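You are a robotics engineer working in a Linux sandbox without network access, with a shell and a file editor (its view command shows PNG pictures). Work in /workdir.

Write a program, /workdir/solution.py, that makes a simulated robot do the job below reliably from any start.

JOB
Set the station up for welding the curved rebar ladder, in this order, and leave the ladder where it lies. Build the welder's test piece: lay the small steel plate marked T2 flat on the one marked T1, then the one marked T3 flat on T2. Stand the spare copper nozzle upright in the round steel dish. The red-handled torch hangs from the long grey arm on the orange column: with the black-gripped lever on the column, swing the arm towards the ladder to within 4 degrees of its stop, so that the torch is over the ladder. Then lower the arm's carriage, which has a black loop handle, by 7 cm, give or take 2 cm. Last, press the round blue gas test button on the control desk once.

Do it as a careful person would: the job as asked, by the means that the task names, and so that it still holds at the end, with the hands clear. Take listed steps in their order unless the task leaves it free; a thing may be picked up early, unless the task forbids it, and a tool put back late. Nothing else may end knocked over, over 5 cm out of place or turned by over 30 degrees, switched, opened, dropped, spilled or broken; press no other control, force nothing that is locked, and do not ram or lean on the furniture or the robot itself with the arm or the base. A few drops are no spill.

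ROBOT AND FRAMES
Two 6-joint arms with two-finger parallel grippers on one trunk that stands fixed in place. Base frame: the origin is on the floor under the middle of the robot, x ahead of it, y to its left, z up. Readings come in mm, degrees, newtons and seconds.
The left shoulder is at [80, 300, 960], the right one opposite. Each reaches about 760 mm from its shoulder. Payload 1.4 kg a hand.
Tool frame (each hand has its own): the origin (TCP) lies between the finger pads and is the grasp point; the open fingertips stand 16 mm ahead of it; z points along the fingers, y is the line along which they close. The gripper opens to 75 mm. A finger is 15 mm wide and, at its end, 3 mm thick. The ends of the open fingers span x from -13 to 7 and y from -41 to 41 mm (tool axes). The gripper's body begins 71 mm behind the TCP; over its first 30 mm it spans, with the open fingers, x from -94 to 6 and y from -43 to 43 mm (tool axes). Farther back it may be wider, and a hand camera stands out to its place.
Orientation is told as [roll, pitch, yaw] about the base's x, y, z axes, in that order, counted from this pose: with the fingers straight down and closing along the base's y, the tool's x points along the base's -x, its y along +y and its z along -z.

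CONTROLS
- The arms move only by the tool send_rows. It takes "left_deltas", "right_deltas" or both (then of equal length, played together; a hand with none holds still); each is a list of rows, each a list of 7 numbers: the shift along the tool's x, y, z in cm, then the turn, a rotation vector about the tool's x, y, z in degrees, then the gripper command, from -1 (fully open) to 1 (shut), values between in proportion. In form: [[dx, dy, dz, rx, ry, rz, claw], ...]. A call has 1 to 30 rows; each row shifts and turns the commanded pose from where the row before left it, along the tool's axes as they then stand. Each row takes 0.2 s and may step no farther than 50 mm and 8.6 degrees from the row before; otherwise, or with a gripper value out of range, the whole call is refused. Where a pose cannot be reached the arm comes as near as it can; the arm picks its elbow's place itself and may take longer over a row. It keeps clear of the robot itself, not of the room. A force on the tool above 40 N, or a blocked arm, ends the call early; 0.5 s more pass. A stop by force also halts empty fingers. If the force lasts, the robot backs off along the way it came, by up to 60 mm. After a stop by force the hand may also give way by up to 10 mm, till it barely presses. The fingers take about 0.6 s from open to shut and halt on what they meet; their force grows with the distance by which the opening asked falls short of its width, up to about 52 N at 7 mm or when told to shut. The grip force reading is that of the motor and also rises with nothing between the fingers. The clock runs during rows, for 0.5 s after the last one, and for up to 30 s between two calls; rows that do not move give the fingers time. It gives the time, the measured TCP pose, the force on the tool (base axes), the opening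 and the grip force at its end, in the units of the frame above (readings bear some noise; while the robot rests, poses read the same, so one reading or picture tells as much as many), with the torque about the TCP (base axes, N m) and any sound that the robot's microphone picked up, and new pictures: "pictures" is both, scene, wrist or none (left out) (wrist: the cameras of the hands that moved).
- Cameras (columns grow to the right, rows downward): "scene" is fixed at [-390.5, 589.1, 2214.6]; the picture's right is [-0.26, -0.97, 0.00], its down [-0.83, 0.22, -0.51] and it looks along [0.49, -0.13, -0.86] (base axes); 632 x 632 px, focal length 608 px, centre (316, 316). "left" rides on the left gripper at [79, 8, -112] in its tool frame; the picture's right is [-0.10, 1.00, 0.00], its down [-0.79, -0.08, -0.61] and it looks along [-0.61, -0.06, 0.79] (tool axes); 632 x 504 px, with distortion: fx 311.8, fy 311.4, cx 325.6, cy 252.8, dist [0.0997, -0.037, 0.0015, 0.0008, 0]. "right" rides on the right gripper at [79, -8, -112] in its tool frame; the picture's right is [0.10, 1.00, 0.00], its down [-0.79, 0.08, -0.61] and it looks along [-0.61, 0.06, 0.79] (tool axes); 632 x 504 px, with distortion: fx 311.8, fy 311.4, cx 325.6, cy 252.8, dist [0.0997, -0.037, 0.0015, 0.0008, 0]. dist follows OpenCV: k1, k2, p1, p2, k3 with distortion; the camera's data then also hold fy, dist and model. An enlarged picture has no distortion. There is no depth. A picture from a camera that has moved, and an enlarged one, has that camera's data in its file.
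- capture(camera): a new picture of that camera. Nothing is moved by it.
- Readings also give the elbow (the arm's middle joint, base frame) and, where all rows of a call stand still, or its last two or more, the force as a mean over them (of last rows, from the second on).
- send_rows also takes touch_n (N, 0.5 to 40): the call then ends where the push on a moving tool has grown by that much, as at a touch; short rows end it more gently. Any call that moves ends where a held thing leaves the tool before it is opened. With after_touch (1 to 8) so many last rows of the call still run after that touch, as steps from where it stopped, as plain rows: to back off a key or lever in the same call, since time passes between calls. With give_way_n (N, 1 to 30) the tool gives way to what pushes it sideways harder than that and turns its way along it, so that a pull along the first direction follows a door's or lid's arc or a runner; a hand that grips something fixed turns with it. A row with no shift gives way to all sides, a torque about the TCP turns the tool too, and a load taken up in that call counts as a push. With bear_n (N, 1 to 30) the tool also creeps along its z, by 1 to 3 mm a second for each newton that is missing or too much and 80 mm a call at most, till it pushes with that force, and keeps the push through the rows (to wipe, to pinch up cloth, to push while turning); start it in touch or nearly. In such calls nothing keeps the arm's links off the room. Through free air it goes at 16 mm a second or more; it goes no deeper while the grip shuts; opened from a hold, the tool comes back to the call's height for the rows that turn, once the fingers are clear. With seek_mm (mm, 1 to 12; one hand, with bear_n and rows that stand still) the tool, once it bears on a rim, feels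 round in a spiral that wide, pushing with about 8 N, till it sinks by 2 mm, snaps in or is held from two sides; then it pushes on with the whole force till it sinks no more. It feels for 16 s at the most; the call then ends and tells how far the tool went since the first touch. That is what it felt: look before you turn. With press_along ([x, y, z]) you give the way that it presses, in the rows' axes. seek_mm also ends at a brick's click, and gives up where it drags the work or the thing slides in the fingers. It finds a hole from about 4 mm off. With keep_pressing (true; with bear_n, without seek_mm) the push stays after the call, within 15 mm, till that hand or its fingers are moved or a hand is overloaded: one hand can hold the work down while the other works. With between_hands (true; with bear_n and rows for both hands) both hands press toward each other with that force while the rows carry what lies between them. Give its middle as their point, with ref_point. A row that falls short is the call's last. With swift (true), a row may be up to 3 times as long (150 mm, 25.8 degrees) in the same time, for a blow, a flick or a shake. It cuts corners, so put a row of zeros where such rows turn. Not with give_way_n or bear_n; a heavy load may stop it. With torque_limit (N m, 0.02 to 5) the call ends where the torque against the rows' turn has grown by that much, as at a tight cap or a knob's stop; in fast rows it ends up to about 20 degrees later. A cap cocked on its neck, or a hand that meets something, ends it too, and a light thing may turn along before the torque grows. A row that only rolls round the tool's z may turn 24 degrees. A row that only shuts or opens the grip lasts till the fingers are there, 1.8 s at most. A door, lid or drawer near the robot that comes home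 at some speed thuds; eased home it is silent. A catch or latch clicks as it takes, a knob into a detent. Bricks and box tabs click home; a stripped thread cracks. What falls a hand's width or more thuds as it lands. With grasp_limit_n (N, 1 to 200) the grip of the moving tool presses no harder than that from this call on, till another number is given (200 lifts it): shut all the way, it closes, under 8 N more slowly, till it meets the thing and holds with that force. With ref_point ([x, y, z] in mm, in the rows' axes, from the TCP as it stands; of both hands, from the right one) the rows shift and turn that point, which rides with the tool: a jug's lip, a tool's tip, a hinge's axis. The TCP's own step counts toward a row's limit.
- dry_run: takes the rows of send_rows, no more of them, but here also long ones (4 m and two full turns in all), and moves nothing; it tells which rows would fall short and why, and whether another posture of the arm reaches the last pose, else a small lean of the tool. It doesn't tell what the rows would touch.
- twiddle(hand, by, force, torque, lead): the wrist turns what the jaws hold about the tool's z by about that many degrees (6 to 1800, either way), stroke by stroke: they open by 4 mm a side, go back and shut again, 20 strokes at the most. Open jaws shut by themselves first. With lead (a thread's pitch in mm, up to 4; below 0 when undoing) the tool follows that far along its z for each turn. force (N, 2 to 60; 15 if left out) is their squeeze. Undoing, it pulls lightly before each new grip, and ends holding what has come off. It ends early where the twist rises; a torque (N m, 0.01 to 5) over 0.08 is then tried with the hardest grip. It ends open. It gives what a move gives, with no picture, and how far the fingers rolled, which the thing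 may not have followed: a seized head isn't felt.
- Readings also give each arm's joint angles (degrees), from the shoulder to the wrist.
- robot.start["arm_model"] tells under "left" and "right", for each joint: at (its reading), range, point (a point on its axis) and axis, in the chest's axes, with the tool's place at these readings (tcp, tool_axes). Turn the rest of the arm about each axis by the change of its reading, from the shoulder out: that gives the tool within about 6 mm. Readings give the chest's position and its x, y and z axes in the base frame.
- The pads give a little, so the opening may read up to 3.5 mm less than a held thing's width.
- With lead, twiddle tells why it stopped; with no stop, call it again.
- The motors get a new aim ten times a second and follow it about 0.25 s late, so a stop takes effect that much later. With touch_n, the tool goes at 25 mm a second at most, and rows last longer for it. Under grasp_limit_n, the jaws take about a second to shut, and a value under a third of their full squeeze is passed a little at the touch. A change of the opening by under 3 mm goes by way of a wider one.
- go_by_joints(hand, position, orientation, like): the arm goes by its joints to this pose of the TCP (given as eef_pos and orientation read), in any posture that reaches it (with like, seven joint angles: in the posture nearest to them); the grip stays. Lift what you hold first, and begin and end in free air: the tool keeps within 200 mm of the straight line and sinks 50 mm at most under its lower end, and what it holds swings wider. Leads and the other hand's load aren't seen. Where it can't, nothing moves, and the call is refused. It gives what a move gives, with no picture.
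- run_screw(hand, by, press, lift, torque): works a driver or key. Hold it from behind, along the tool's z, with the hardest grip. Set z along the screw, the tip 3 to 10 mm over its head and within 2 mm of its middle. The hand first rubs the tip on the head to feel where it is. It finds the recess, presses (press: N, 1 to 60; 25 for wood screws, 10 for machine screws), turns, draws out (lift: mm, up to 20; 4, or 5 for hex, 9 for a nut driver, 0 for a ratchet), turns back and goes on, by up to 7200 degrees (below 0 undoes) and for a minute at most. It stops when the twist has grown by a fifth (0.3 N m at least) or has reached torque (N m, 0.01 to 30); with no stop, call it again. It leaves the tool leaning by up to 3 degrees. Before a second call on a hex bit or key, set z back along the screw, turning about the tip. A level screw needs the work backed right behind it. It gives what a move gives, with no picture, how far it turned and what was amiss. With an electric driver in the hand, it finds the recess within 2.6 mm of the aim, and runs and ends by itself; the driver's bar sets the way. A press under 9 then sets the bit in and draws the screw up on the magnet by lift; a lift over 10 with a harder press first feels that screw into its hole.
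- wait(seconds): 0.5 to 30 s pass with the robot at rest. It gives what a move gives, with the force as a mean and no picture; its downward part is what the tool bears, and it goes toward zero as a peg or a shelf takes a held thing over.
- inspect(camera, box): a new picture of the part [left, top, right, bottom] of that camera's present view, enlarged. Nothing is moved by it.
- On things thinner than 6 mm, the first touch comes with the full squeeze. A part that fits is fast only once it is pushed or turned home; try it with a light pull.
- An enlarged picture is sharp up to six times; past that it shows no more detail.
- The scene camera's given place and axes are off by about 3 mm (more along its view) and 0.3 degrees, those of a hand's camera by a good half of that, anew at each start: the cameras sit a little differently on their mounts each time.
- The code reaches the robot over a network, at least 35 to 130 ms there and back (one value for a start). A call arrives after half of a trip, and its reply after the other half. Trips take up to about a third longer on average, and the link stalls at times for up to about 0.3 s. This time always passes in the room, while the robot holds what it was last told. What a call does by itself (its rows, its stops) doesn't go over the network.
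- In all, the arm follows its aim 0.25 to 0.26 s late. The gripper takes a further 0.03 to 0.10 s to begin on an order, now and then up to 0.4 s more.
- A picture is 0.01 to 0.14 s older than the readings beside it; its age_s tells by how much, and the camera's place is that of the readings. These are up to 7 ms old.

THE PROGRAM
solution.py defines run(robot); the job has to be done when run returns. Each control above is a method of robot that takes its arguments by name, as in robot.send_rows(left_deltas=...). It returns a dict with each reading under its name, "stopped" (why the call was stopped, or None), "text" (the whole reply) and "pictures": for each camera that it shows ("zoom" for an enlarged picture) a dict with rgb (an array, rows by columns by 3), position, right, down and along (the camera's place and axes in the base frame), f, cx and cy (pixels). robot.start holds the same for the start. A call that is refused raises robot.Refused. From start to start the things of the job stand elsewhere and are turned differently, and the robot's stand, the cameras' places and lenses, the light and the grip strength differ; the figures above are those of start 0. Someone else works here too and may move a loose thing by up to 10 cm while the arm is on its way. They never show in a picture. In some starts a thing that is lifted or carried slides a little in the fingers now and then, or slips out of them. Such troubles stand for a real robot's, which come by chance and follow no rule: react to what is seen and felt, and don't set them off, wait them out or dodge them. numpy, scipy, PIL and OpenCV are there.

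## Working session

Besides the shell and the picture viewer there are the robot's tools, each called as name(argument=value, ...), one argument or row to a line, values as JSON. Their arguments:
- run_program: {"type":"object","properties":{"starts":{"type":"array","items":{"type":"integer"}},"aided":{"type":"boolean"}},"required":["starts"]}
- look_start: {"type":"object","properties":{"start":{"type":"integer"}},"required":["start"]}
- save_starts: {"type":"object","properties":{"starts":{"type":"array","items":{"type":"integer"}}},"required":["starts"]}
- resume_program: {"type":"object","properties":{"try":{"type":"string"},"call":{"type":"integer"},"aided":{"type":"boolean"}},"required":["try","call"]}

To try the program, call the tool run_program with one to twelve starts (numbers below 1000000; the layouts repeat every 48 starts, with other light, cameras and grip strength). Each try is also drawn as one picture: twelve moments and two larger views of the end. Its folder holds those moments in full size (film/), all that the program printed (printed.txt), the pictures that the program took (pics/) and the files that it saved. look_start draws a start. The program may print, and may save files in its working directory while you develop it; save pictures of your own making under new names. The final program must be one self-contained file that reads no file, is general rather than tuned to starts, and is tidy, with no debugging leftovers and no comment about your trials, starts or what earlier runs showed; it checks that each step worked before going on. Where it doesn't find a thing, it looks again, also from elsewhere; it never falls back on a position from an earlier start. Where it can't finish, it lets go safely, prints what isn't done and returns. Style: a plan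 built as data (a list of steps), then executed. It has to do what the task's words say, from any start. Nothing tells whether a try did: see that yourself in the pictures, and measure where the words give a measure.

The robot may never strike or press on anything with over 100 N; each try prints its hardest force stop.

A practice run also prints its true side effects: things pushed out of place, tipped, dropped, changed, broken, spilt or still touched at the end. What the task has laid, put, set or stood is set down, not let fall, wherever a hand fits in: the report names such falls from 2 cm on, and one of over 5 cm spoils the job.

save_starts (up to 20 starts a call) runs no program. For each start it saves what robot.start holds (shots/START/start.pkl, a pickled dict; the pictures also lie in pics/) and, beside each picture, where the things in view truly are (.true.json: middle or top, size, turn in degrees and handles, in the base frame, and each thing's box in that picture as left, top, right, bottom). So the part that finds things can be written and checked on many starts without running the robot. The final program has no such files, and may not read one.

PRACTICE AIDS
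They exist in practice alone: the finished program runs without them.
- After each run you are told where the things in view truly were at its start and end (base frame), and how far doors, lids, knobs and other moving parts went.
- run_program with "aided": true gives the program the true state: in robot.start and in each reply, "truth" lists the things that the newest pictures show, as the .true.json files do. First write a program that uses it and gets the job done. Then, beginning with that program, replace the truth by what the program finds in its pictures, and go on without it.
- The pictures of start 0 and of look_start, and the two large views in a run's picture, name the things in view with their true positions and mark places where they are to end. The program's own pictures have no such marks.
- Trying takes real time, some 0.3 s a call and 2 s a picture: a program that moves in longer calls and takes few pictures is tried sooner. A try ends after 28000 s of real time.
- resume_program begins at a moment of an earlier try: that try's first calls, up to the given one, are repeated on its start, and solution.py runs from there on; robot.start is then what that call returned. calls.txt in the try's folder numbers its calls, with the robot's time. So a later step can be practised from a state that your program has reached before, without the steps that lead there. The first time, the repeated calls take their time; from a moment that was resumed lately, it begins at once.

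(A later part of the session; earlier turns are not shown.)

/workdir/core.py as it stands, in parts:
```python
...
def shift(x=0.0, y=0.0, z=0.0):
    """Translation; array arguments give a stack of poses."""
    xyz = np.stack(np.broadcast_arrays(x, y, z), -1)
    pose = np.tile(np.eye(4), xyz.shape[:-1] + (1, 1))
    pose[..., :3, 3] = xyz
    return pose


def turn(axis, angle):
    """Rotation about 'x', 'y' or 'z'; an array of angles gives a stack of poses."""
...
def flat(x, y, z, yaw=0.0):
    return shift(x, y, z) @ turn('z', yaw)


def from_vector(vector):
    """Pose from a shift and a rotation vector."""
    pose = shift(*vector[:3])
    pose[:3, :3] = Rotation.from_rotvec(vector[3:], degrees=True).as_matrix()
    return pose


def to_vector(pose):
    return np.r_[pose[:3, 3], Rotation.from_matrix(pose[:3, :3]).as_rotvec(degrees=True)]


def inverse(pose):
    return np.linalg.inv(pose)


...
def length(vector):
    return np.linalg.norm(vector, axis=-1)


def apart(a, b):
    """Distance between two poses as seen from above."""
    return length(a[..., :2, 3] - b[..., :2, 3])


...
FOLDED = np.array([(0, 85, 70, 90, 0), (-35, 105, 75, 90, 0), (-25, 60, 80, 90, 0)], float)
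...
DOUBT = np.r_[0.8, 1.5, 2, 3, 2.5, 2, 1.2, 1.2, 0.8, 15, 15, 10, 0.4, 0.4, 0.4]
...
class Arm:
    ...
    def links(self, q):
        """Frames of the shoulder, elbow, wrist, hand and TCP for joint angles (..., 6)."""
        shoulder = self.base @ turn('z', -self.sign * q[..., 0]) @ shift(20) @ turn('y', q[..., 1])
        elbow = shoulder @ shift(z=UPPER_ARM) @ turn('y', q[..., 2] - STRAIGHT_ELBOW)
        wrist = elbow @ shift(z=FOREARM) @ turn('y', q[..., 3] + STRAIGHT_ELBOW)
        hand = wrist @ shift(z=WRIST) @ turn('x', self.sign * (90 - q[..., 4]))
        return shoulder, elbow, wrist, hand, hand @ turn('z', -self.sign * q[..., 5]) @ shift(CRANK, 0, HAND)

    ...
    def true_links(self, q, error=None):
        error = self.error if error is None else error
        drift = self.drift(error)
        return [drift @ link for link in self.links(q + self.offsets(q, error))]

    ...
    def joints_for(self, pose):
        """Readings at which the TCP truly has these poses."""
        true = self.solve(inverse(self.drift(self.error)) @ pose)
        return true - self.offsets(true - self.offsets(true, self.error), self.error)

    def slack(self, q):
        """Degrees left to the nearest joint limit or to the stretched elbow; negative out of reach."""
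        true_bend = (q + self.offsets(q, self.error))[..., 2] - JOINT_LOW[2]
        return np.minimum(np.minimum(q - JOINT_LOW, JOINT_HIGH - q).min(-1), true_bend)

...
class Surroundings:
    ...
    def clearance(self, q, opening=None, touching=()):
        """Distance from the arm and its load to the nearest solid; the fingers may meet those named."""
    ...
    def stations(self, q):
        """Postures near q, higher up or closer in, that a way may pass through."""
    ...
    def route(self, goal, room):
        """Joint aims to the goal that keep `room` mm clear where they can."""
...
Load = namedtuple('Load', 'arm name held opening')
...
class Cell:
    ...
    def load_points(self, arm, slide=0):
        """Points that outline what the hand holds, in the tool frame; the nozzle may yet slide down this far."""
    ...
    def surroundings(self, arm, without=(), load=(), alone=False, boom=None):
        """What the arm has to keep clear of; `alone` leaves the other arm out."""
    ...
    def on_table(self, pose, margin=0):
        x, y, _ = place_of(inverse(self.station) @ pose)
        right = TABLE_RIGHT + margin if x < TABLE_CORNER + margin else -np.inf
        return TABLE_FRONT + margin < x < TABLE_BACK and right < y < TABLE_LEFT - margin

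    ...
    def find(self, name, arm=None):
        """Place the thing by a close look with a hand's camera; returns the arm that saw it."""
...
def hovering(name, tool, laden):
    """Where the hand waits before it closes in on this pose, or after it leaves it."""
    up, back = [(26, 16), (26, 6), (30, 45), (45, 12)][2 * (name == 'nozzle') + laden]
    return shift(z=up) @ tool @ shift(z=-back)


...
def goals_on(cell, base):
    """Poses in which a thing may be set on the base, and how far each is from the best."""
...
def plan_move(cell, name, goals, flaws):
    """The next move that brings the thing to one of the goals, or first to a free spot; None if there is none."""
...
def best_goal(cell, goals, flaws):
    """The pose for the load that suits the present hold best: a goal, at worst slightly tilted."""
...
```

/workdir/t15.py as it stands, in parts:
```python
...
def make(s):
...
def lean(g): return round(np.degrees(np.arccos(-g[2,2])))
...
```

```bash
cd /workdir && cat t15.py t24.py dev.py dev_head.py; cat e9.py; sed -n 1,200p dev_trace.py
```

```text
from core import *
import pickle,time,sys
from t2 import stat
from tab import things
class Rb:
    class Refused(Exception): pass
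    def go_by_joints(self, **k): raise self.Refused()
class Tb:
    def bare_around(self,x,y): return np.full(len(x),100.)
def make(s):
    p,yaw=stat(s)
    rb=Rb();rb.start=pickle.load(open(f'shots/{s}/start.pkl','rb'))
    c=Cell(rb);c.station=flat(*p,0,yaw);c.table=Tb();c.boom=Boom(25,1258)
    th=things(s);cs=[t for t in th if 'coupon' in t['name']]
    for n,t in zip(['T2','T1','T3'],cs): c.places[n]=flat(*t['centre'][:2],900,t['yaw'])
    for t in th:
        for n in('nozzle','dish'):
            if n in t['name']: c.places[n]=shift(*t['centre'][:2],900)
    return c
def lean(g): return round(np.degrees(np.arccos(-g[2,2])))
def solve(c, n, b):
    o=[]
    for leg in range(7):
        tgt=b; m=plan_move(c,n,*goals_on(c,b))
        if m is None and not is_level(c.places[n]): tgt=None; m=plan_move(c,n,*goals_aside(c,n,c.places[n]))
        if m is None:
            try:
                if n not in PLATES: raise Trouble()
                _,arm,a,z=plan_push(c,n); fr,ws,ends=plate_pushes(c.places[n]); way=place_of(z)-place_of(a); tip=place_of(a@SHUT_TIP)
                i=np.argmin(length(fr[:,:3,0]*(ws+PUSH_RUN_UP)[:,None]-way)+length((place_of(fr@shift(-PUSH_RUN_UP))-tip)[:,:2]))
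                o.append(f'{n}:PUSH {arm.side[0]} L{lean(a)} roll{arm.joints_for(a)[5]:.0f} from{place_of(inverse(c.places[n])@fr[i])[:2].round()} {way[:2].round()} turn{wrap(yaw_of(ends[i])-yaw_of(c.places[n])):.0f}'); c.places[n]=ends[i]; continue
            except Trouble:
                o.append(n+':NONE');c.places[n]=c.places[b]@shift(z=10);break
        c.load=Load(m.arm,n,inverse(m.tool),m.opening)
        goal=m.spot if m.spot is not None else best_goal(c,*(goals_on(c,b) if tgt else goals_aside(c,n,c.places[n])))
        c.load=None
        e=to_vector(inverse(c.places[b])@goal); done = m.spot is None and tgt
        o.append(f"{n[:2]}:{m.arm.side[0]}{int(m.opening)} L{lean(m.tool)} c{m.cost:.0f}"+(f" y{abs(wrap(e[5],180))*(b!='dish'):.0f} d{length(e[:2]):.0f}" if done else ' >>' + ('' if is_level(goal) else 'ly')))
        c.places[n]=goal
        if done: break
    return o
if __name__=='__main__':
  for s in (map(int,sys.argv[1:]) if sys.argv[1:] else range(36)):
    c=make(s if s not in(17,19) else s+48);o=[];t=time.time()
    for n,b in (('T2','T1'),('T3','T2'),('nozzle','dish')): o+=solve(c,n,b)
    print(s,' | '.join(o),f'{time.time()-t:.0f}s',flush=True)
from t15 import *
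rng=np.random.default_rng(int(sys.argv[1]))
for s in map(int,sys.argv[2:]):
  for k in range(3):
    c=make(s); c.places['T2']=c.places['T1']@shift(z=10); c.places['T3']=c.places['T1']@shift(z=20); t=time.time()
    n,d=place_of(c.places['nozzle']),place_of(c.places['dish']); yaw=rng.uniform(-180,180)
    p = n+np.r_[rng.uniform(-25,25,2),0] if k<2 else d+np.r_[rng.uniform(-18,18,2),14]
    c.places['nozzle']=flat(*p,yaw)@LYING
    print(s,'table' if k<2 else 'dish','r=%.0f'%apart(c.places['nozzle'],c.arms[1].base),'yaw %.0f'%yaw,' | '.join(solve(c,'nozzle','dish')),f'{time.time()-t:.0f}s',flush=True)
import numpy as np, cv2, pickle, os
from scipy.spatial.transform import Rotation as Rot
from kin import *
def project(pic,P):
    P=np.atleast_2d(P)-pic['position']
    x,y,z=P@pic['right'],P@pic['down'],P@pic['along']
    x=x/z;y=y/z
    if 'dist' in pic:
        k1,k2,p1,p2,k3=pic['dist'];r=x*x+y*y;g=1+k1*r+k2*r*r+k3*r**3
        x,y=x*g+2*p1*x*y+p2*(r+2*x*x),y*g+p1*(r+2*y*y)+2*p2*x*y
    return np.c_[pic['f']*x+pic['cx'],pic.get('fy',pic['f'])*y+pic['cy']]
def pose(r,h): return np.array(r[h+'_eef_pos']),ori2R(r[h+'_orientation'])
def rows_between(p0,R0,p1,R1,g,step=30,turn=6):
    rv=Rot.from_matrix(R0.T@R1).as_rotvec()
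    n=max(1,int(np.ceil(max(np.linalg.norm(p1-p0)/step,np.degrees(np.linalg.norm(rv))/turn))))
    rows=[];R=R0
    for i in range(n):
        rows.append([*(R.T@(p1-p0)/n/10),*np.degrees(rv/n),g]);R=R@Rot.from_rotvec(rv/n).as_matrix()
    return [[float(v) for v in r] for r in rows]
class Arm:
    def __init__(s,robot,h):
        s.robot=robot;s.h=h;s.r=robot.start;s.p,s.R=pose(s.r,h);s.g=-1
    def go(s,p,R=None,g=None,step=30,turn=6,rest=0,tag='',**kw):
        R=s.R if R is None else R; p=np.array(p,float)
        if g is not None: s.g=g
        rows=rows_between(s.p,s.R,p,R,s.g,step,turn)+[[0,0,0,0,0,0,s.g]]*rest
        while rows:
            k=dict(kw)
            if len(rows)>30: k.pop('pictures',None)
            s.r=s.robot.send_rows(**{s.h+'_deltas':rows[:30]},**k);rows=rows[30:]
            if s.r['stopped']: break
        s.p,s.R=p,R
        q,Q=pose(s.r,s.h)
        print(tag,s.h,'t',s.r['time'],'cmd',p.round(1),'err',(q-p).round(1),np.degrees(Rot.from_matrix(Q@R.T).as_rotvec()).round(1),'F',s.r[s.h+'_contact_force'],'w',s.r[s.h+'_grip_width'],s.r[s.h+'_grasp_force'],s.r['stopped'])
        return s.r
def grip_R(yaw,lean,side=0): return rz(yaw)@ry(-lean)@rx(side)@DOWN
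def zoom(robot,P,size):
    pic=robot.start['pictures']['scene'];u,v=project(pic,np.array(P,float))[0]
    u=int(np.clip(u,size/2,632-size/2));v=int(np.clip(v,size/2,632-size/2))
    return robot.inspect(camera='scene',box=[u-size//2,v-size//2,u+size//2,v+size//2])
HANDPTS=np.array([[7,41,16],[7,-41,16],[-13,41,16],[-13,-41,16],[-94,43,-71],[-94,-43,-71],[6,43,-71],[6,-43,-71],[98,25,-100],[98,-25,-100],[85,25,-135],[85,-25,-135]],float)
def feasible(h,p,R,m=2,dmax=512):
    q,d=ik(h,np.array(p,float),R)
    return q if q is not None and d<dmax and (q>LO+m).all() and (q<HI-m).all() else None
def joint_rows(h,p0,R0,q1,g,step=35,turn=7):
    q0,_=ik(h,p0,R0)
    for n in range(1,200):
        ps=[fk(h,q0+(q1-q0)*i/n)[:2] for i in range(n+1)]
        if all(np.linalg.norm(a[0]-b[0])<step and np.degrees(Rot.from_matrix(a[1].T@b[1]).magnitude())<turn for a,b in zip(ps,ps[1:])): break
    rows=[[*(a[1].T@(b[0]-a[0])/10),*np.degrees(Rot.from_matrix(a[1].T@b[1]).as_rotvec()),g] for a,b in zip(ps,ps[1:])]
    return [[float(v) for v in r] for r in rows],min((p+HANDPTS@R.T)[:,2].min() for p,R in ps)
def goq(s,q,rest=1,**kw):
    rows,_=joint_rows(s.h,s.p,s.R,q,s.g);rows+=[[0,0,0,0,0,0,s.g]]*rest
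    while rows:
        k=dict(kw)
        if len(rows)>30: k.pop('pictures',None)
        s.r=s.robot.send_rows(**{s.h+'_deltas':rows[:30]},**k);rows=rows[30:]
        if s.r['stopped']: print('STOP',s.r['stopped']);break
    s.p,s.R=fk(s.h,q)[:2]
    p,Q=pose(s.r,s.h)
    pass
    return s.r
Arm.goq=goq
def park(h,az):
    s=1 if h=='left' else -1
    return np.array([-s*az,0,85,70,90,0.])
import sys, os, pickle, time
sys.path.insert(0, '/workdir')
from core import *
import core
from devlog import Log
import dev_trace
def run(robot):
    import cv2, numpy as np
    v = core.View(robot.start['pictures']['scene']) if 'scene' in robot.start.get('pictures', {}) else core.View(robot.capture(camera='scene')['pictures']['scene'])
    p = v.project([(252, 683, 1254)])[0]
    box = [int(p[0] - 90), int(min(p[1] - 90, 632 - 180)), int(p[0] + 90), int(min(p[1] + 90, 632))]
    r = robot.inspect(camera='scene', box=box)
    cv2.imwrite('z1.png', r['pictures']['zoom']['rgb'][..., ::-1])
    r = robot.wait(seconds=1); print(r['text'][:1500])
    for k in range(3):
        r = robot.send_rows(left_deltas=[[0, 0, -1.0, 0, 0, 0, -1]])
        print(r['left_eef_pos'], r['left_joint angles'], r['left_contact_force'], [l for l in r['text'].split('\n') if 'leant' in l])
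    r = robot.inspect(camera='scene', box=box)
    cv2.imwrite('z2.png', r['pictures']['zoom']['rgb'][..., ::-1])
"""Wraps functions of core so that a try leaves a trace and its views."""
import core, pickle, time, functools, traceback, os, cv2
import numpy as np
from devlog import Log
def brief(x):
    if isinstance(x, core.Arm): return x.side
    if isinstance(x, core.View): return f'view{getattr(x,"no","")}'
    if isinstance(x, (core.Cell, core.Surface)): return ''
    if isinstance(x, core.Move): return f'Move({x.cost:.0f} {x.arm.side} open={x.opening} lean={np.degrees(np.arccos(-x.tool[2,2])):.0f} at={core.place_of(x.tool@core.FINGERTIP).round().tolist()} spot={brief(x.spot)})'
    if isinstance(x, core.Load): return f'Load({x.name} {brief(core.to_vector(x.held))})'
    if isinstance(x, core.Fit): return f'Fit({brief(x.pose)} sup={x.support:.2f} shown={x.shown:.2f})'
    if isinstance(x, np.ndarray):
        if x.shape == (4, 4):
            tilt = np.degrees(np.arccos(np.clip(x[2, 2], -1, 1)))
            return '<%.1f %.1f %.1f y%.0f t%.1f>' % (*x[:3, 3], core.yaw_of(x), tilt)
        return str(x.round(1).tolist()).replace(' ', '') if x.size < 8 else f'arr{x.shape}'
    if isinstance(x, (list, tuple, set)): return '[' + ' '.join(brief(y) for y in list(x)[:8]) + ']'
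    if isinstance(x, float): return f'{x:.2f}'
    if callable(x): return getattr(x, '__name__', 'f')
    return str(x)
def attach(robot, names):
    robot = Log(robot); depth = [0]; os.makedirs('views', exist_ok=True); robot.views = []
    def wrap(owner, name):
        fn = getattr(owner, name, None)
        if fn is None: return
        @functools.wraps(fn)
        def w(*a, **k):
            head = ' ' * depth[0] + f"{name}({' '.join(brief(x) for x in a)} {' '.join(f'{p}={brief(v)}' for p, v in k.items())})"
            n, t = robot.n, time.process_time(); big = name in BIG
            if big: robot.say(head + ' {')
            depth[0] += 1
            try: r = fn(*a, **k)
            except Exception as e:
                robot.say(head, 'RAISED', repr(e)); raise
            finally: depth[0] -= 1
            if isinstance(r, core.View) and not hasattr(r, 'no'):
                r.no = robot.n; robot.views.append((r, robot.last.get('truth')))
            extra = ''
            if name == 'settle': extra = brief(core.to_vector(core.inverse(a[0].aimed_pose()) @ a[0].true_pose())) + f' calls={robot.n - n}'
            if name == 'glide': extra = 'off' + brief(core.place_of(a[0].true_pose()) - core.place_of(a[0].aimed_pose()))
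            if name == 'check_hold': extra = brief(a[0].load)
            if name == 'take_note': extra = ' '.join(f'{k}{brief(a[0].places[k])}' for k in r)
            dt = time.process_time() - t
            robot.say((' ' * depth[0] + '} ' + name) if big else head, '->', brief(r), extra, f'[{dt:.0f}s]' if dt > 2 else '')
            return r
        setattr(owner, name, w)
    for n in names:
        o, _, f = n.rpartition('.')
        wrap(getattr(core, o) if o else core, f)
    core.PLAN[:] = [s._replace(act=getattr(core, s.act.__name__)) for s in core.PLAN]
    robot.joints = []; send = core.Arm.send
    def send2(arm, aims, pace, rest=0):
        try: send(arm, aims, pace, rest)
        finally: robot.joints.append((robot.n, arm.side, arm.led.copy(), arm.aim.copy(), arm.joints.copy(), arm.opening, arm.grip, len(aims), pace))
    core.Arm.send = send2
    fo = core.fit_outline
    def fit_outline(view, outline, pose, free, spans):
        r = fo(view, outline, pose, free, spans)
        if len(spans) >= 4: robot.say(' ' * depth[0], 'fit', brief(view), brief(pose), '->', brief(r), 'moved', brief(core.to_vector(core.inverse(pose) @ r.pose))); view.fits = getattr(view, 'fits', []) + [(np.array(outline(r.pose, view)), pose, r.pose)]
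        return r
    core.fit_outline = fit_outline
    return robot
BIG = {'put_on', 'deliver', 'put_aside', 'see_boom', 'grip_bar', 'pick', 'carry', 'set_down', 'find', 'survey', 'push', 'swing_boom', 'lower_carriage', 'press_button', 'stack', 'stand_nozzle', 'recover', 'work_bar', 'right_nozzle'}
NAMES = list(BIG - {'find', 'survey'}) + ['Cell.find', 'Cell.survey', 'Cell.take_note', 'Cell.enlarged', 'Cell.park', 'Cell.view', 'Arm.view', 'Arm.settle', 'Arm.glide', 'Surface.locate', 'plan_move', 'best_goal', 'check_hold', 'read_swing', 'read_handle', 'find_button', 'plan_push', 'home_in', 'let_down']
def dump(robot, cell=None):
    pickle.dump(robot.joints, open('joints.pkl', 'wb'))
    for v, truth in robot.views:
        ok, png = cv2.imencode('.png', v.rgb); d = dict(v.__dict__); d['rgb'] = png; d['valid'] = np.packbits(v.valid); d['truth'] = truth; d.pop('grey', None)
        pickle.dump(d, open(f'views/{v.no}.pkl', 'wb'))
def load(path):
    d = pickle.load(open(path, 'rb')); v = core.View.__new__(core.View); d['rgb'] = cv2.imdecode(d['rgb'], 1)
    d['valid'] = np.unpackbits(d['valid'])[:d['rgb'].shape[0] * d['rgb'].shape[1]].reshape(d['rgb'].shape[:2]); v.__dict__.update(d); v.grey = np.log(core.blur(v.rgb.mean(2) + 12, 0.8)); return v
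```

```bash
cd /workdir && cat > t37.py <<'E'
"""carry routes under random arm errors and moved things"""
from t15 import *
seed=int(sys.argv[1]); rng=np.random.default_rng(seed)
def shove(c,n):
    for _ in range(50):
        d=rng.uniform(-100,100,2)
        p=shift(*d,0)@c.places[n]@turn('z',rng.uniform(-30,30))
        if length(d)<100 and c.on_table(p,25 if n!='dish' else 70) and all(apart(p,c.places[o])>{'dish':74,'nozzle':13}.get(o,42)+{'dish':74,'nozzle':13}.get(n,42)+3 for o in c.places if o!=n):
            c.places[n]=p; return
bad=tot=0
for s in map(int,sys.argv[2:]):
    c=make(s if s not in(17,19) else s+48);o=[];t=time.time()
    for arm in c.arms:
        arm.error=rng.normal(size=15)*DOUBT*0.6; arm.error[6:9]=abs(arm.error[6:9]); arm.calibrated=True
        arm.joints=arm.aim=np.r_[-60,FOLDED[0]]
    if seed%2: shove(c,'nozzle')
    for n,b in (('T2','T1'),('T3','T2'),('nozzle','dish')):
        if n!='nozzle' and seed<100: c.places[n]=c.places[b]@shift(z=10); continue
        m=plan_move(c,n,*goals_on(c,b))
        if m is None: o.append(n+':none'); c.places[n]=c.places[b]@shift(z=10); continue
        arm=m.arm; tool=c.places[n]@m.turned@m.tool; keep=arm.joints
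        arm.opening=m.opening; tot+=1
        try:
            c.surroundings(arm).route(arm.joints_for(hovering(n,tool,False)),25)
            arm.aim=arm.joints=arm.joints_for(hovering(n,tool,True)); arm.read_pose=arm.links(arm.joints)[-1]; arm.opening=22 if n=='nozzle' else 43
            c.load=Load(arm,n,inverse(m.tool),m.opening)
            goal=m.spot if m.spot is not None else best_goal(c,*goals_on(c,b))
            load=c.load_points(arm,slide=25); around=c.surroundings(arm,[n],load); t1=time.time()
            way=around.route(arm.joints_for(hovering(n,goal@m.tool,True)),25)
            P=arm.true_links(way)[-1]
            o.append(f'{n} L{lean(m.tool)} c{m.cost:.0f} n{len(way)} clear{around.clearance(way).min():.0f} zmax{P[:,2,3].max():.0f} {time.time()-t1:.1f}s')
        except Trouble as e:
            o.append(f'{n} L{lean(m.tool)} c{m.cost:.0f} FAIL {"laden" if c.load else "empty"} {e}'); bad+=1
        c.load=None; arm.joints=arm.aim=keep; arm.read_pose=arm.links(arm.joints)[-1]; c.places[n]=c.places[b]@shift(z=10)
    print(s,' | '.join(o),flush=True)
print('bad',bad,'of',tot)
E
(python3 t37.py 0 $(seq 0 35) > o1.txt &  python3 t37.py 1 $(seq 0 35) > o2.txt; wait); paste o1.txt o2.txt | column -t -s$'\t'
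```

```text
bash: column: command not found
```

```bash
cd /workdir && paste o1.txt o2.txt
```

```text
0 nozzle L40 c1 n21 clear17 zmax1042 0.6s	0 nozzle L30 c0 n19 clear24 zmax1044 0.5s
1 nozzle L48 c3 n15 clear24 zmax1061 0.2s	1 nozzle L60 c4 n19 clear20 zmax1036 0.5s
2 nozzle L30 c0 n18 clear16 zmax1044 0.6s	2 nozzle L30 c0 n21 clear18 zmax1044 0.5s
3 nozzle L40 c1 n17 clear24 zmax1042 0.7s	3 nozzle L40 c1 n16 clear18 zmax1042 0.5s
4 nozzle L60 c6 n15 clear25 zmax1057 0.2s	4 nozzle L55 c4 n15 clear24 zmax1059 0.2s
5 nozzle L48 c2 n20 clear16 zmax1040 0.5s	5 nozzle L48 c2 n24 clear16 zmax1040 0.7s
6 nozzle L55 c3 n22 clear22 zmax1038 0.5s	6 nozzle L55 c3 n17 clear18 zmax1038 0.4s
7 nozzle L65 c9 n15 clear17 zmax1080 0.5s	7 nozzle L65 c7 n16 clear17 zmax1069 0.3s
8 nozzle L40 c1 n17 clear25 zmax1042 0.5s	8 nozzle L30 c0 n17 clear17 zmax1044 0.4s
9 nozzle L40 c1 n21 clear28 zmax1063 0.4s	9 nozzle L55 c3 n27 clear18 zmax1038 0.6s
10 nozzle L55 c3 n14 clear27 zmax1059 0.3s	10 nozzle:none
11 nozzle L40 c1 n14 clear27 zmax1063 0.2s	11 nozzle L55 c3 n18 clear20 zmax1038 0.4s
12 nozzle L55 c3 n14 clear20 zmax1038 0.4s	12 nozzle L55 c4 n13 clear20 zmax1038 0.5s
13 nozzle L30 c0 n19 clear25 zmax1044 0.4s	13 nozzle L40 c1 n21 clear17 zmax1042 0.5s
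14 nozzle L40 c1 n15 clear24 zmax1063 0.4s	14 nozzle L48 c4 n15 clear25 zmax1061 0.3s
15 nozzle L30 c0 n17 clear14 zmax1044 0.5s	15 nozzle L40 c1 n18 clear15 zmax1042 0.6s
16 nozzle L30 c0 n18 clear25 zmax1044 0.6s	16 nozzle L30 c2 n22 clear14 zmax1044 0.4s
17 nozzle L55 c3 n16 clear18 zmax1038 0.4s	17 nozzle L48 c4 n13 clear15 zmax1061 0.2s
18 nozzle L55 c6 n13 clear19 zmax1038 0.5s	18 nozzle L55 c5 n12 clear19 zmax1038 0.4s
19 nozzle L40 c4 n14 clear16 zmax1063 0.3s	19 nozzle L40 c1 n13 clear22 zmax1042 0.4s
20 nozzle L48 c3 n17 clear19 zmax1040 0.4s	20 nozzle L40 c3 n16 clear14 zmax1042 0.3s
21 nozzle L30 c0 n18 clear26 zmax1044 0.6s	21 nozzle L30 c0 n15 clear25 zmax1044 0.6s
22 nozzle L55 c3 n13 clear15 zmax1038 0.4s	22 nozzle L60 c3 n11 clear14 zmax1036 0.4s
23 nozzle L60 c3 n20 clear21 zmax1036 0.4s	23 nozzle L60 c3 n18 clear21 zmax1071 0.4s
24 nozzle L40 c1 n15 clear25 zmax1063 0.3s	24 nozzle L40 c1 n15 clear24 zmax1063 0.5s
25 nozzle L30 c0 n19 clear17 zmax1044 0.6s	25 nozzle L30 c0 n17 clear14 zmax1044 0.5s
26 nozzle L40 c1 n12 clear17 zmax1042 0.4s	26 nozzle L40 c1 n15 clear17 zmax1042 0.6s
27 nozzle L48 c2 n18 clear15 zmax1040 0.5s	27 nozzle L48 c2 n19 clear24 zmax1040 0.5s
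28 nozzle L60 c3 n25 clear20 zmax1036 0.5s	28 nozzle L55 c3 n21 clear23 zmax1059 0.6s
29 nozzle L30 c0 n16 clear17 zmax1044 0.4s	29 nozzle L30 c0 n17 clear18 zmax1044 0.5s
30 nozzle L40 c1 n15 clear17 zmax1042 0.5s	30 nozzle L40 c1 n12 clear17 zmax1042 0.5s
31 nozzle L30 c0 n18 clear26 zmax1044 0.7s	31 nozzle L30 c0 n17 clear26 zmax1044 0.6s
32 nozzle L60 c4 n15 clear22 zmax1057 0.4s	32 nozzle L70 c19 n17 clear18 zmax1074 0.3s
33 nozzle L40 c1 n20 clear17 zmax1042 0.6s	33 nozzle L48 c2 n17 clear24 zmax1040 0.6s
34 nozzle L40 c1 n18 clear14 zmax1042 0.5s	34 nozzle L55 c3 n21 clear23 zmax1038 0.5s
35 nozzle L60 c3 n12 clear14 zmax1036 0.4s	35 nozzle L55 c6 n15 clear18 zmax1038 0.4s
bad 0 of 36	bad 0 of 35
```

```bash
cd /workdir && grep -n "view99" runs/030_start19/log.txt | head -1; sed -n 268,300p runs/030_start19/log.txt | cut -c1-150; cat > t38.py <<'E'
from t15 import *
import dev_trace
J=pickle.load(open('runs/030_start19/joints.pkl','rb'))
n,side,led,aim,joints,op,*_=[j for j in J if j[0]<=98][-1]
print(n,aim.round(1),joints.round(1))
c=make(67); arm=c.arms[1]; arm.calibrated=True
c.places['dish']=shift(108,-826.4,900); c.places['nozzle']=flat(15.1,-890.7,900,-110); c.places['T2']=c.places['T1']@shift(z=10); c.places['T3']=c.places['T1']@shift(z=20)
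held=from_vector(np.array([26.4,0,35.3,0,-140,0])); tool=c.places['nozzle']@inverse(held); H=hovering('nozzle',tool,True)
f=least_squares(lambda e:np.r_[to_vector(inverse(H)@arm.true_links(aim,e)[-1])*[1,1,1,3,3,3],e/DOUBT],np.zeros(15),x_scale=DOUBT); arm.error=f.x; print(f.x.round(1))
arm.aim=aim; arm.joints=joints; arm.read_pose=arm.links(joints)[-1]; arm.opening=op; c.load=Load(arm,'nozzle',held,60)
c.arms[0].joints=np.r_[-60,FOLDED[0]]
goal=flat(108,-826.4,914,-80); qg=arm.joints_for(hovering('nozzle',goal@inverse(held),True))
load=c.load_points(arm,slide=25); around=c.surroundings(arm,['nozzle'],load)
print(around.clearance(np.array([aim,qg])), qg.round(1))
for q in (aim,qg):
    st=around.stations(q); print(np.c_[st,arm.slack(st),around.clearance(st)].round(1))
print(len(around.route(qg,25)))
E
python3 t38.py
```

```text
280:  view(right ) -> view99  
  settle(right 1.50 ) -> None [2.4,-0.3,1.9,0.1,0.5,-0.2] calls=8 
#93 t=158.4 right rows=2 pos=[17.4, -884.6, 941.4] F=[-0.4, -9.8, 2.1] w=60.2 g=0.0 stop=None  right joints allow a turn about the tool's z of: [100.0
  glide(right <16.2 -887.8 943.8 y70 t140.0> pace=8) -> None off[-0.2,1.2,-7.8] 
#94 t=159.2 right rows=1 pos=[17.4, -886.2, 945.5] F=[0.3, -3.9, -2.3] w=60.2 g=0.1 stop=None  right joints allow a turn about the tool's z of: [100.0
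#95 t=160.0 right rows=1 pos=[18.6, -887.8, 950.9] F=[1.0, -15.6, 3.8] w=60.2 g=0.1 stop=None  right joints allow a turn about the tool's z of: [100.0
#96 t=160.7 right rows=1 pos=[17.1, -886.3, 949.4] F=[0.9, -3.5, -0.2] w=60.2 g=0.0 stop=None  right joints allow a turn about the tool's z of: [100.0
  settle(right 1.50 ) -> None [-0.7,-0.3,0.2,0.2,0.0,0.0] calls=3 
#97 t=162.1 right rows=2 pos=[17.1, -885.6, 948.2] F=[-0.5, -5.8, 1.2] w=23.4 g=52.9 stop=None  right joints allow a turn about the tool's z of: [100.
#98 t=164.3 right rows=8 pos=[20.3, -874.4, 1003.4] F=[-1.2, 12.1, -5.3] w=23.4 g=53.0 stop=None  right joints allow a turn about the tool's z of: [10
  glide(right <16.2 -887.8 953.8 y70 t140.0> <18.8 -880.5 997.9 y70 t140.0> pace=8) -> None off[-0.4,3.2,0.3] 
  settle(right 4 ) -> None [2.0,-1.4,-2.1,0.2,0.2,0.1] calls=0 
#99 capture {'camera': 'right'}
  view(right ) -> view99  
    fit view99 <18.5 -877.4 998.2 y70 t140.2> -> Fit(<18.5 -877.4 1000.1 y70 t140.2> sup=0.78 shown=0.44) moved [-1.2,0.0,-1.4,0.0,-0.0,-0.0]
    fit view99 <18.5 -877.4 998.2 y70 t140.2> -> Fit(<18.5 -877.4 1000.1 y70 t140.2> sup=0.78 shown=0.44) moved [-1.2,0.0,-1.4,0.0,-0.0,-0.0]
  check_hold( view99 ) -> None Load(nozzle [26.4,0.0,35.3,-0.0,-140.0,-0.0]) 
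 } pick -> None  
 deliver( dish ) {
  best_goal( arr(612, 4, 4) arr(612,) ) -> <108.0 -826.4 914.0 y-80 t0.0>  
  carry( <108.0 -826.4 914.0 y-80 t0.0> ) {
  carry( <108.0 -826.4 914.0 y-80 t0.0> ) RAISED Trouble('there is no clear way for the right arm')
 deliver( dish ) RAISED Trouble('there is no clear way for the right arm')
put_on( nozzle dish ) RAISED Trouble('there is no clear way for the right arm')
recover( ) {
 put_aside( ) {
  best_goal( arr(1440, 4, 4) arr(1440,) ) -> <68.0 -694.7 900.0 y-90 t0.0>  
  carry( <68.0 -694.7 900.0 y-90 t0.0> ) {
  carry( <68.0 -694.7 900.0 y-90 t0.0> ) RAISED Trouble('there is no clear way for the right arm')
 put_aside( ) RAISED Trouble('there is no clear way for the right arm')
 put_aside( ) {
  best_goal( arr(1440, 4, 4) arr(1440,) ) -> <68.0 -694.7 900.0 y-90 t0.0>  
  carry( <68.0 -694.7 900.0 y-90 t0.0> ) {
  carry( <68.0 -694.7 900.0 y-90 t0.0> ) RAISED Trouble('there is no clear way for the right arm')
98 [-91.3  52.5  28.9  60.2 103.5  17.1] [-91.3  51.4  30.9  59.7 103.6  17.2]
[ 0.2  0.2  0.1 -0.5 -1.4 -2.2  0.1  0.  -0.  -7.1 -2.  -1.4  0.   0.
  0.1]
[22.53183243 29.19301728] [-85.   28.4  67.   44.7  88.3  -1.4]
[[ -90.8   27.5   71.3   42.9  103.8   17.4   45.1    1.8]
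 [ -89.9    6.9   98.4   36.7  104.3   18.2   51.3   29.2]
 [ -91.3   62.5    2.7   76.4  103.5   17.1  -15.  -100. ]
 [ -90.8   28.7   62.6   50.4  103.8   17.4   37.6   17.3]
 [ -89.9    7.    91.3   43.5  104.3   18.2   44.5   47.2]
 [ -91.3   69.   -16.9   89.5  103.5   17.1  -34.6 -100. ]
 [ -90.8   32.    49.1   60.6  103.8   17.4   27.4   52.2]
 [ -89.9    8.3   81.8   51.8  104.3   18.2   36.2   68.2]]
[[-85.   11.6  89.9  38.6  88.4  -1.4  49.4   1.2]
 [-84.9  -8.  110.3  37.9  88.4  -1.4  50.1  43.2]
 [-85.   30.2  57.3  52.6  88.3  -1.4  35.4  51.9]
 [-85.   12.2  82.3  45.6  88.4  -1.4  42.4  31.2]
 [-84.9  -7.5 103.1  44.6  88.4  -1.4  43.4  73.2]
 [-85.   35.   41.   64.1  88.3  -1.4  23.3  78.1]
 [-85.   14.2  71.7  54.3  88.4  -1.4  33.7  66.2]
 [-84.9  -6.   93.6  52.6  88.4  -1.4  35.4  81.1]]
15
```

```bash
cd /workdir && cat > t39.py <<'E'
import re,sys,glob,numpy as np
for run in sorted(glob.glob('runs/02[3-9]*')+glob.glob('runs/03*')):
    try: t=open(run+'/log.txt').read()
    except: continue
    i=t.find('\nlower_carriage')
    if i<0: continue
    t=t[i:]; g=re.search(r'\} grip_bar -> (<.*?>)',t)
    if not g: continue
    t2=t[g.end():t.find('see_boom',g.end())]
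    lag=[float(m) for m in re.findall(r'pace=6\) -> None off\[\S+,\S+,(\S+)\]',t2)]
    F=np.array([[float(x) for x in m] for m in re.findall(r'F=\[(\S+), (\S+), (\S+)\]',t2)])
    pos=re.search(r'pos=(\[.*?\])',t2)[1]
    print(run[5:],g[1],pos,'lag',max(lag),'F',F[np.argmax(np.linalg.norm(F,axis=1))],len(lag))
ws=[]
for run in sorted(glob.glob('runs/02[3-9]*')+glob.glob('runs/03*')):
    try: t=open(run+'/log.txt').read()
    except: continue
    for m in re.finditer(r' pick\( (\w+) Move\(\d+ \w+ open=(\S+)[^\n]*\{\n(.*?)(\} pick|RAISED)',t,re.S):
        w=re.search(r'w=(\S+) g=[45]\d\.',m[3])
        if w: ws.append((m[1][0],float(m[2])>70,float(w[1])))
for k in set(w[:2] for w in ws): print(k,sorted(w[2] for w in ws if w[:2]==k))
E
python3 t39.py
```

```text
023_start1 <25.0 4.0 -0.0 y-180 t90.0> [437.7, 680.4, 1264.0] lag 94.3 F [11.2 10.1 13.2] 13
023_start10 <25.0 4.0 -0.0 y-180 t90.0> [424.4, 678.7, 1271.3] lag 90.3 F [ 4.   6.9 15.1] 13
023_start11 <1.0 3.9 -0.0 y-15 t90.0> [702.7, 112.9, 1261.3] lag 79.3 F [22.7 -5.7 12.9] 12
023_start12 <25.0 4.0 -0.0 y-180 t90.0> [242.4, 764.5, 1266.8] lag 105.4 F [ 5.3 19.3 14. ] 14
023_start18 <25.0 4.0 -0.0 y-180 t90.0> [445.7, 671.9, 1256.9] lag 92.5 F [ 8.7  8.6 12.5] 13
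023_start8 <25.0 4.0 -0.0 y-180 t90.0> [434.4, 663.8, 1263.7] lag 87.5 F [ 9.4  9.  12.1] 12
027_start18 <25.0 4.0 -0.0 y-180 t90.0> [449.3, 671.4, 1257.1] lag 88.9 F [10.8  9.3 15.2] 12
027_start27 <25.0 4.0 -0.0 y-180 t90.0> [449.7, 674.0, 1253.0] lag 90.7 F [ 7.4  9.9 13.7] 12
027_start28 <25.0 4.0 -0.0 y-180 t90.0> [259.4, 672.9, 1253.0] lag 83.1 F [ 4.8 18.8 15. ] 12
029_start13 <1.0 3.9 -0.0 y-15 t90.0> [699.2, 107.2, 1259.3] lag 77.9 F [22.  -5.9 13.8] 12
029_start14 <25.0 4.0 -0.0 y-180 t90.0> [430.0, 666.1, 1271.4] lag 91.2 F [ 1.4  5.2 15.8] 13
029_start2 <25.0 4.0 -0.0 y-180 t90.0> [262.5, 776.8, 1244.9] lag 92.2 F [ 9.2 24.1 14.2] 13
029_start27 <25.0 4.0 -0.0 y-180 t90.0> [450.6, 673.6, 1253.0] lag 88.7 F [ 6.3  7.9 13.6] 12
029_start4 <25.0 4.0 -0.0 y-180 t90.0> [390.5, 716.5, 1261.4] lag 101.3 F [ 8.  10.7 13.6] 14
029_start5 <1.0 3.9 -0.0 y-15 t90.0> [683.4, 115.5, 1282.7] lag 67.9 F [23.1 -4.1 14. ] 11
030_start15 <-25.0 4.0 -0.0 y0 t90.0> [691.0, 129.9, 1255.2] lag 90.9 F [19.4 -4.1 13.4] 13
030_start16 <0.0 4.0 -0.0 y0 t90.0> [694.9, 182.0, 1271.4] lag 86.0 F [21.4 -4.  12.3] 13
030_start17 <25.0 4.0 -0.0 y-180 t90.0> [249.3, 771.3, 1258.6] lag 97.1 F [ 5.2 19.4 14.5] 13
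030_start19 <-24.0 3.9 -0.0 y-15 t90.0> [695.5, 131.0, 1251.1] lag 51.4 F [29.3 -7.5 12.7] 5
030_start20 <25.0 4.0 -0.0 y-180 t90.0> [398.1, 716.9, 1259.2] lag 94.0 F [ 9.1 11.9 12.7] 13
030_start21 <25.0 4.0 -0.0 y0 t90.0> [242.8, 762.7, 1259.5] lag 104.7 F [ 8.5 18.6 14.6] 13
('T', True) [68.9, 68.9, 69.1, 69.1, 69.1, 69.3, 69.3, 69.4, 69.4, 69.4, 69.4, 69.4, 69.4, 69.5, 69.5, 69.6, 69.7]
('n', False) [20.7, 20.9, 21.1, 21.2, 21.3, 21.3, 21.4, 21.4, 21.5, 21.5, 21.5, 21.5, 21.6, 21.6, 21.6, 21.6, 22.1, 22.1, 22.4, 22.4, 22.4, 22.6, 22.7, 22.7, 22.9, 23.0, 23.2, 23.4, 26.1]
('T', False) [43.9, 44.0, 44.0, 44.1, 44.1, 44.1, 44.1, 44.1, 44.1, 44.2, 44.2, 44.2, 44.2, 44.3, 44.3, 44.3, 44.3, 44.3, 44.3, 44.3, 44.3, 44.3, 44.3, 44.4, 44.4, 44.4, 44.4, 44.4, 44.5, 44.6, 44.6, 44.8]
```

```bash
cd /workdir && cat e7.py e8.py devlog.py ed.py; grep -n "swing_boom" runs/030_start19/log.txt | head; sed -n 1,3p runs/030_start19/calls.txt | cut -c1-200
```

```text
import traceback, pickle
from scipy.optimize import lsq_linear
C = core
def dls(arm, damping):
    W = np.array([1, 1, 1, 3, 3, 3])
    def where(q): return arm.links(q)[-1]
    here = where(arm.joints)
    J = np.array([C.to_vector(C.inverse(here) @ p) for p in where(arm.joints + 0.1 * np.eye(6))]).T * 10 * W[:, None]
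    e = C.to_vector(C.inverse(arm.true_pose()) @ arm.aimed_pose()) * W
    return lsq_linear(np.r_[J, damping * np.eye(6)], np.r_[e, np.zeros(6)], (C.JOINT_LOW - arm.led, C.JOINT_HIGH - arm.led)).x
def settle(arm, within, variant, trace):
    for attempt in range(8):
        off = C.to_vector(C.inverse(arm.aimed_pose()) @ arm.true_pose())
        trace.append((C.length(off[:3]), (arm.true_pose() - arm.aimed_pose())[2, 3]))
        if (C.length(off[:3]) < within and C.length(off[3:]) < within) or attempt == 7: break
        damping, gain, lead, decay = variant
        miss = arm.aim - arm.joints if damping == 0 else dls(arm, damping)
        arm.trim = (arm.trim + gain * miss) / max(abs(arm.trim + gain * miss).max() / 6, 1)
        arm.lead = np.clip(arm.lead + lead * decay ** attempt * miss, -C.FRICTION, C.FRICTION)
        arm.send([arm.aim], 25)
def run(robot):
    arm = core.Arm(robot, 'left')
    np.set_printoptions(linewidth=200,suppress=True,precision=2)
    rng = np.random.default_rng(1); poses = []
    while len(poses) < 14:
        r = (rng.uniform(420, 560) if len(poses) % 3 == 0 else rng.uniform(590, 650)); lean = np.interp(r, (420, 560, 640), (20, 44, 54))
        az = rng.uniform(-35, 0)
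        pose = C.shift(60, 300, 985) @ C.turn('z', az) @ C.shift(r) @ C.tool_pose(rng.uniform(-12, 12), lean)
        if arm.slack(arm.joints_for(C.shift(z=26) @ pose)) > 1: poses.append(pose)
    print([round(arm.joints_for(p)[2]) for p in poses])
    try:
        out = {}
        for variant in VARIANTS:
            traces = []
            for pose in poses:
                q = arm.joints_for(C.shift(z=26) @ pose)
                arm.send(np.r_[C.line(arm.aim, q + (3, -8, 12, 0, 0, 0), 8)[1:], C.line(q + (3, -8, 12, 0, 0, 0), q, 5)[1:]], 45)
                for dz, within in ((26, 3), (13, 1.5), (0, 1.5)):
                    if dz < 26: arm.glide(C.shift(z=dz) @ pose)
                    traces.append([]); settle(arm, within, variant, traces[-1])
            out[variant] = traces
            last = np.array([t[-1][0] for k, t in enumerate(traces) if k % 3]); worst = np.array([max(abs(z) for _, z in t[1:] or [(0, 0)]) for k, t in enumerate(traces) if k % 3])
            print(variant, 'calls', np.mean([len(t) - 1 for t in traces]).round(2), 'final', np.sort(last)[-6:], 'mean', last.mean().round(2), 'worst z', np.sort(worst)[-6:])
        pickle.dump(out, open('out.pkl', 'wb'))
    except Exception: print(traceback.format_exc())
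VARIANTS = [(0, 1, 5, .6), (1.5, 1, 5, .6), (1.5, .7, 2, .7), (1.5, 1, 0, 0), (1.5, .6, 0, 0)]
import traceback
C = core
def run(robot):
    robot = dev_trace.attach(robot, dev_trace.NAMES)
    np.set_printoptions(linewidth=200,suppress=True,precision=1)
    try:
        cell = C.Cell(robot); cell.find_station(); cell.survey()
        for name, lean, roll, press in (('T2', 50, 0, 25), ('T2', 50, 0, 50), ('T2', 60, 90, 50), ('T1', 45, 0, 25), ('T1', 45, 0, 50), ('T1', 50, 90, 50)):
            arm = cell.find(name, cell.arms[0]); pose = cell.places[name]
            inward = (C.place_of(arm.base) - C.place_of(pose)) * (1, 1, 0); r = C.length(inward); inward /= r
            top = C.place_of(pose) + (0, 0, 10) + 5 * inward
            tool = C.shift(*top) @ C.turn('z', np.degrees(np.arctan2(-inward[1], -inward[0]))) @ C.turn('y', 180 - lean) @ C.turn('z', roll) @ C.inverse(C.SHUT_TIP)
            tool = C.shift(z=top[2] - C.apply(tool, np.r_[C.finger_points(-1, 0), C.finger_points(1, 0)])[..., 2].min()) @ tool
            print(name, lean, roll, press, 'r', r.round(), 'slack', arm.slack(arm.joints_for(C.shift(z=25) @ tool)).round(), 'clear', cell.surroundings(arm, without=[name]).clearance(arm.joints_for(tool)[None], 0, ['table']))
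            if arm.slack(arm.joints_for(C.shift(z=25) @ tool)) < 0: continue
            arm.set_opening(0); cell.go(arm, arm.joints_for(C.shift(z=25) @ tool)); arm.glide(C.shift(z=8) @ tool); arm.settle(2)
            for way in [(0, 0, -press)] + [inward * d - (0, 0, press) for d in (10, 20, 30, 40)]:
                arm.glide(C.shift(*way) @ tool, pace=6); off = C.place_of(arm.true_pose()) - C.place_of(tool)
                print('   in %.1f z %.1f' % (off @ inward, off[2]), arm.force)
            arm.relax(); arm.glide(C.shift(z=35) @ arm.true_pose()); arm.set_opening(75)
            cell.find(name, arm); print('   moved', C.place_of(cell.places[name]) - C.place_of(pose), C.wrap(C.yaw_of(cell.places[name]) - C.yaw_of(pose), 180).round())
    except Exception: print(traceback.format_exc())
import pickle, time
import numpy as np
class Log:
    """Robot proxy that writes each call's outcome to log.txt."""
    def __init__(self, robot):
        self._r = robot; self.start = robot.start; self.Refused = robot.Refused; self.n = 0
        self.f = open('log.txt', 'w'); self.last = robot.start
    def say(self, *a):
        print(*a, file=self.f, flush=True)
    def __getattr__(self, name):
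        fn = getattr(self._r, name)
        def call(**k):
            r = fn(**k); self.n += 1
            if 'left_eef_pos' in r: self.last = r
            if name == 'send_rows':
                h = 'left' if 'left_deltas' in k else 'right'
                rows = k[h + '_deltas']
                extra = {a: b for a, b in k.items() if 'deltas' not in a}
                notes = [l for l in r['text'].split('\n') if not l.startswith(('left_', 'right_', 'chest', 'time'))]
                self.say(f"#{self.n} t={r.get('time')} {h} rows={len(rows)} pos={r[h+'_eef_pos']} F={r[h+'_contact_force']} w={r[h+'_grip_width']} g={r[h+'_grasp_force']} stop={r['stopped']} {extra or ''} {' | '.join(notes)[:400]}")
            else:
                self.say(f'#{self.n} {name} {k}')
            return r
        return call
def edit(p, *pairs):
    s=open(p).read()
    for a,b in pairs:
        assert s.count(a)==1,(p,a,s.count(a))
        s=s.replace(a,b)
    open(p,'w').write(s)
def between(p, a, b, new):
    s=open(p).read(); i=s.index(a); j=s.index(b, i) if b else len(s)
    open(p,'w').write(s[:i]+new+s[j:])
1148:swing_boom( ) {
1248:} swing_boom -> None  [5s]
1 0.8 s go_by_joints
2 1.6 s go_by_joints
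3 9.5 s send_rows
```

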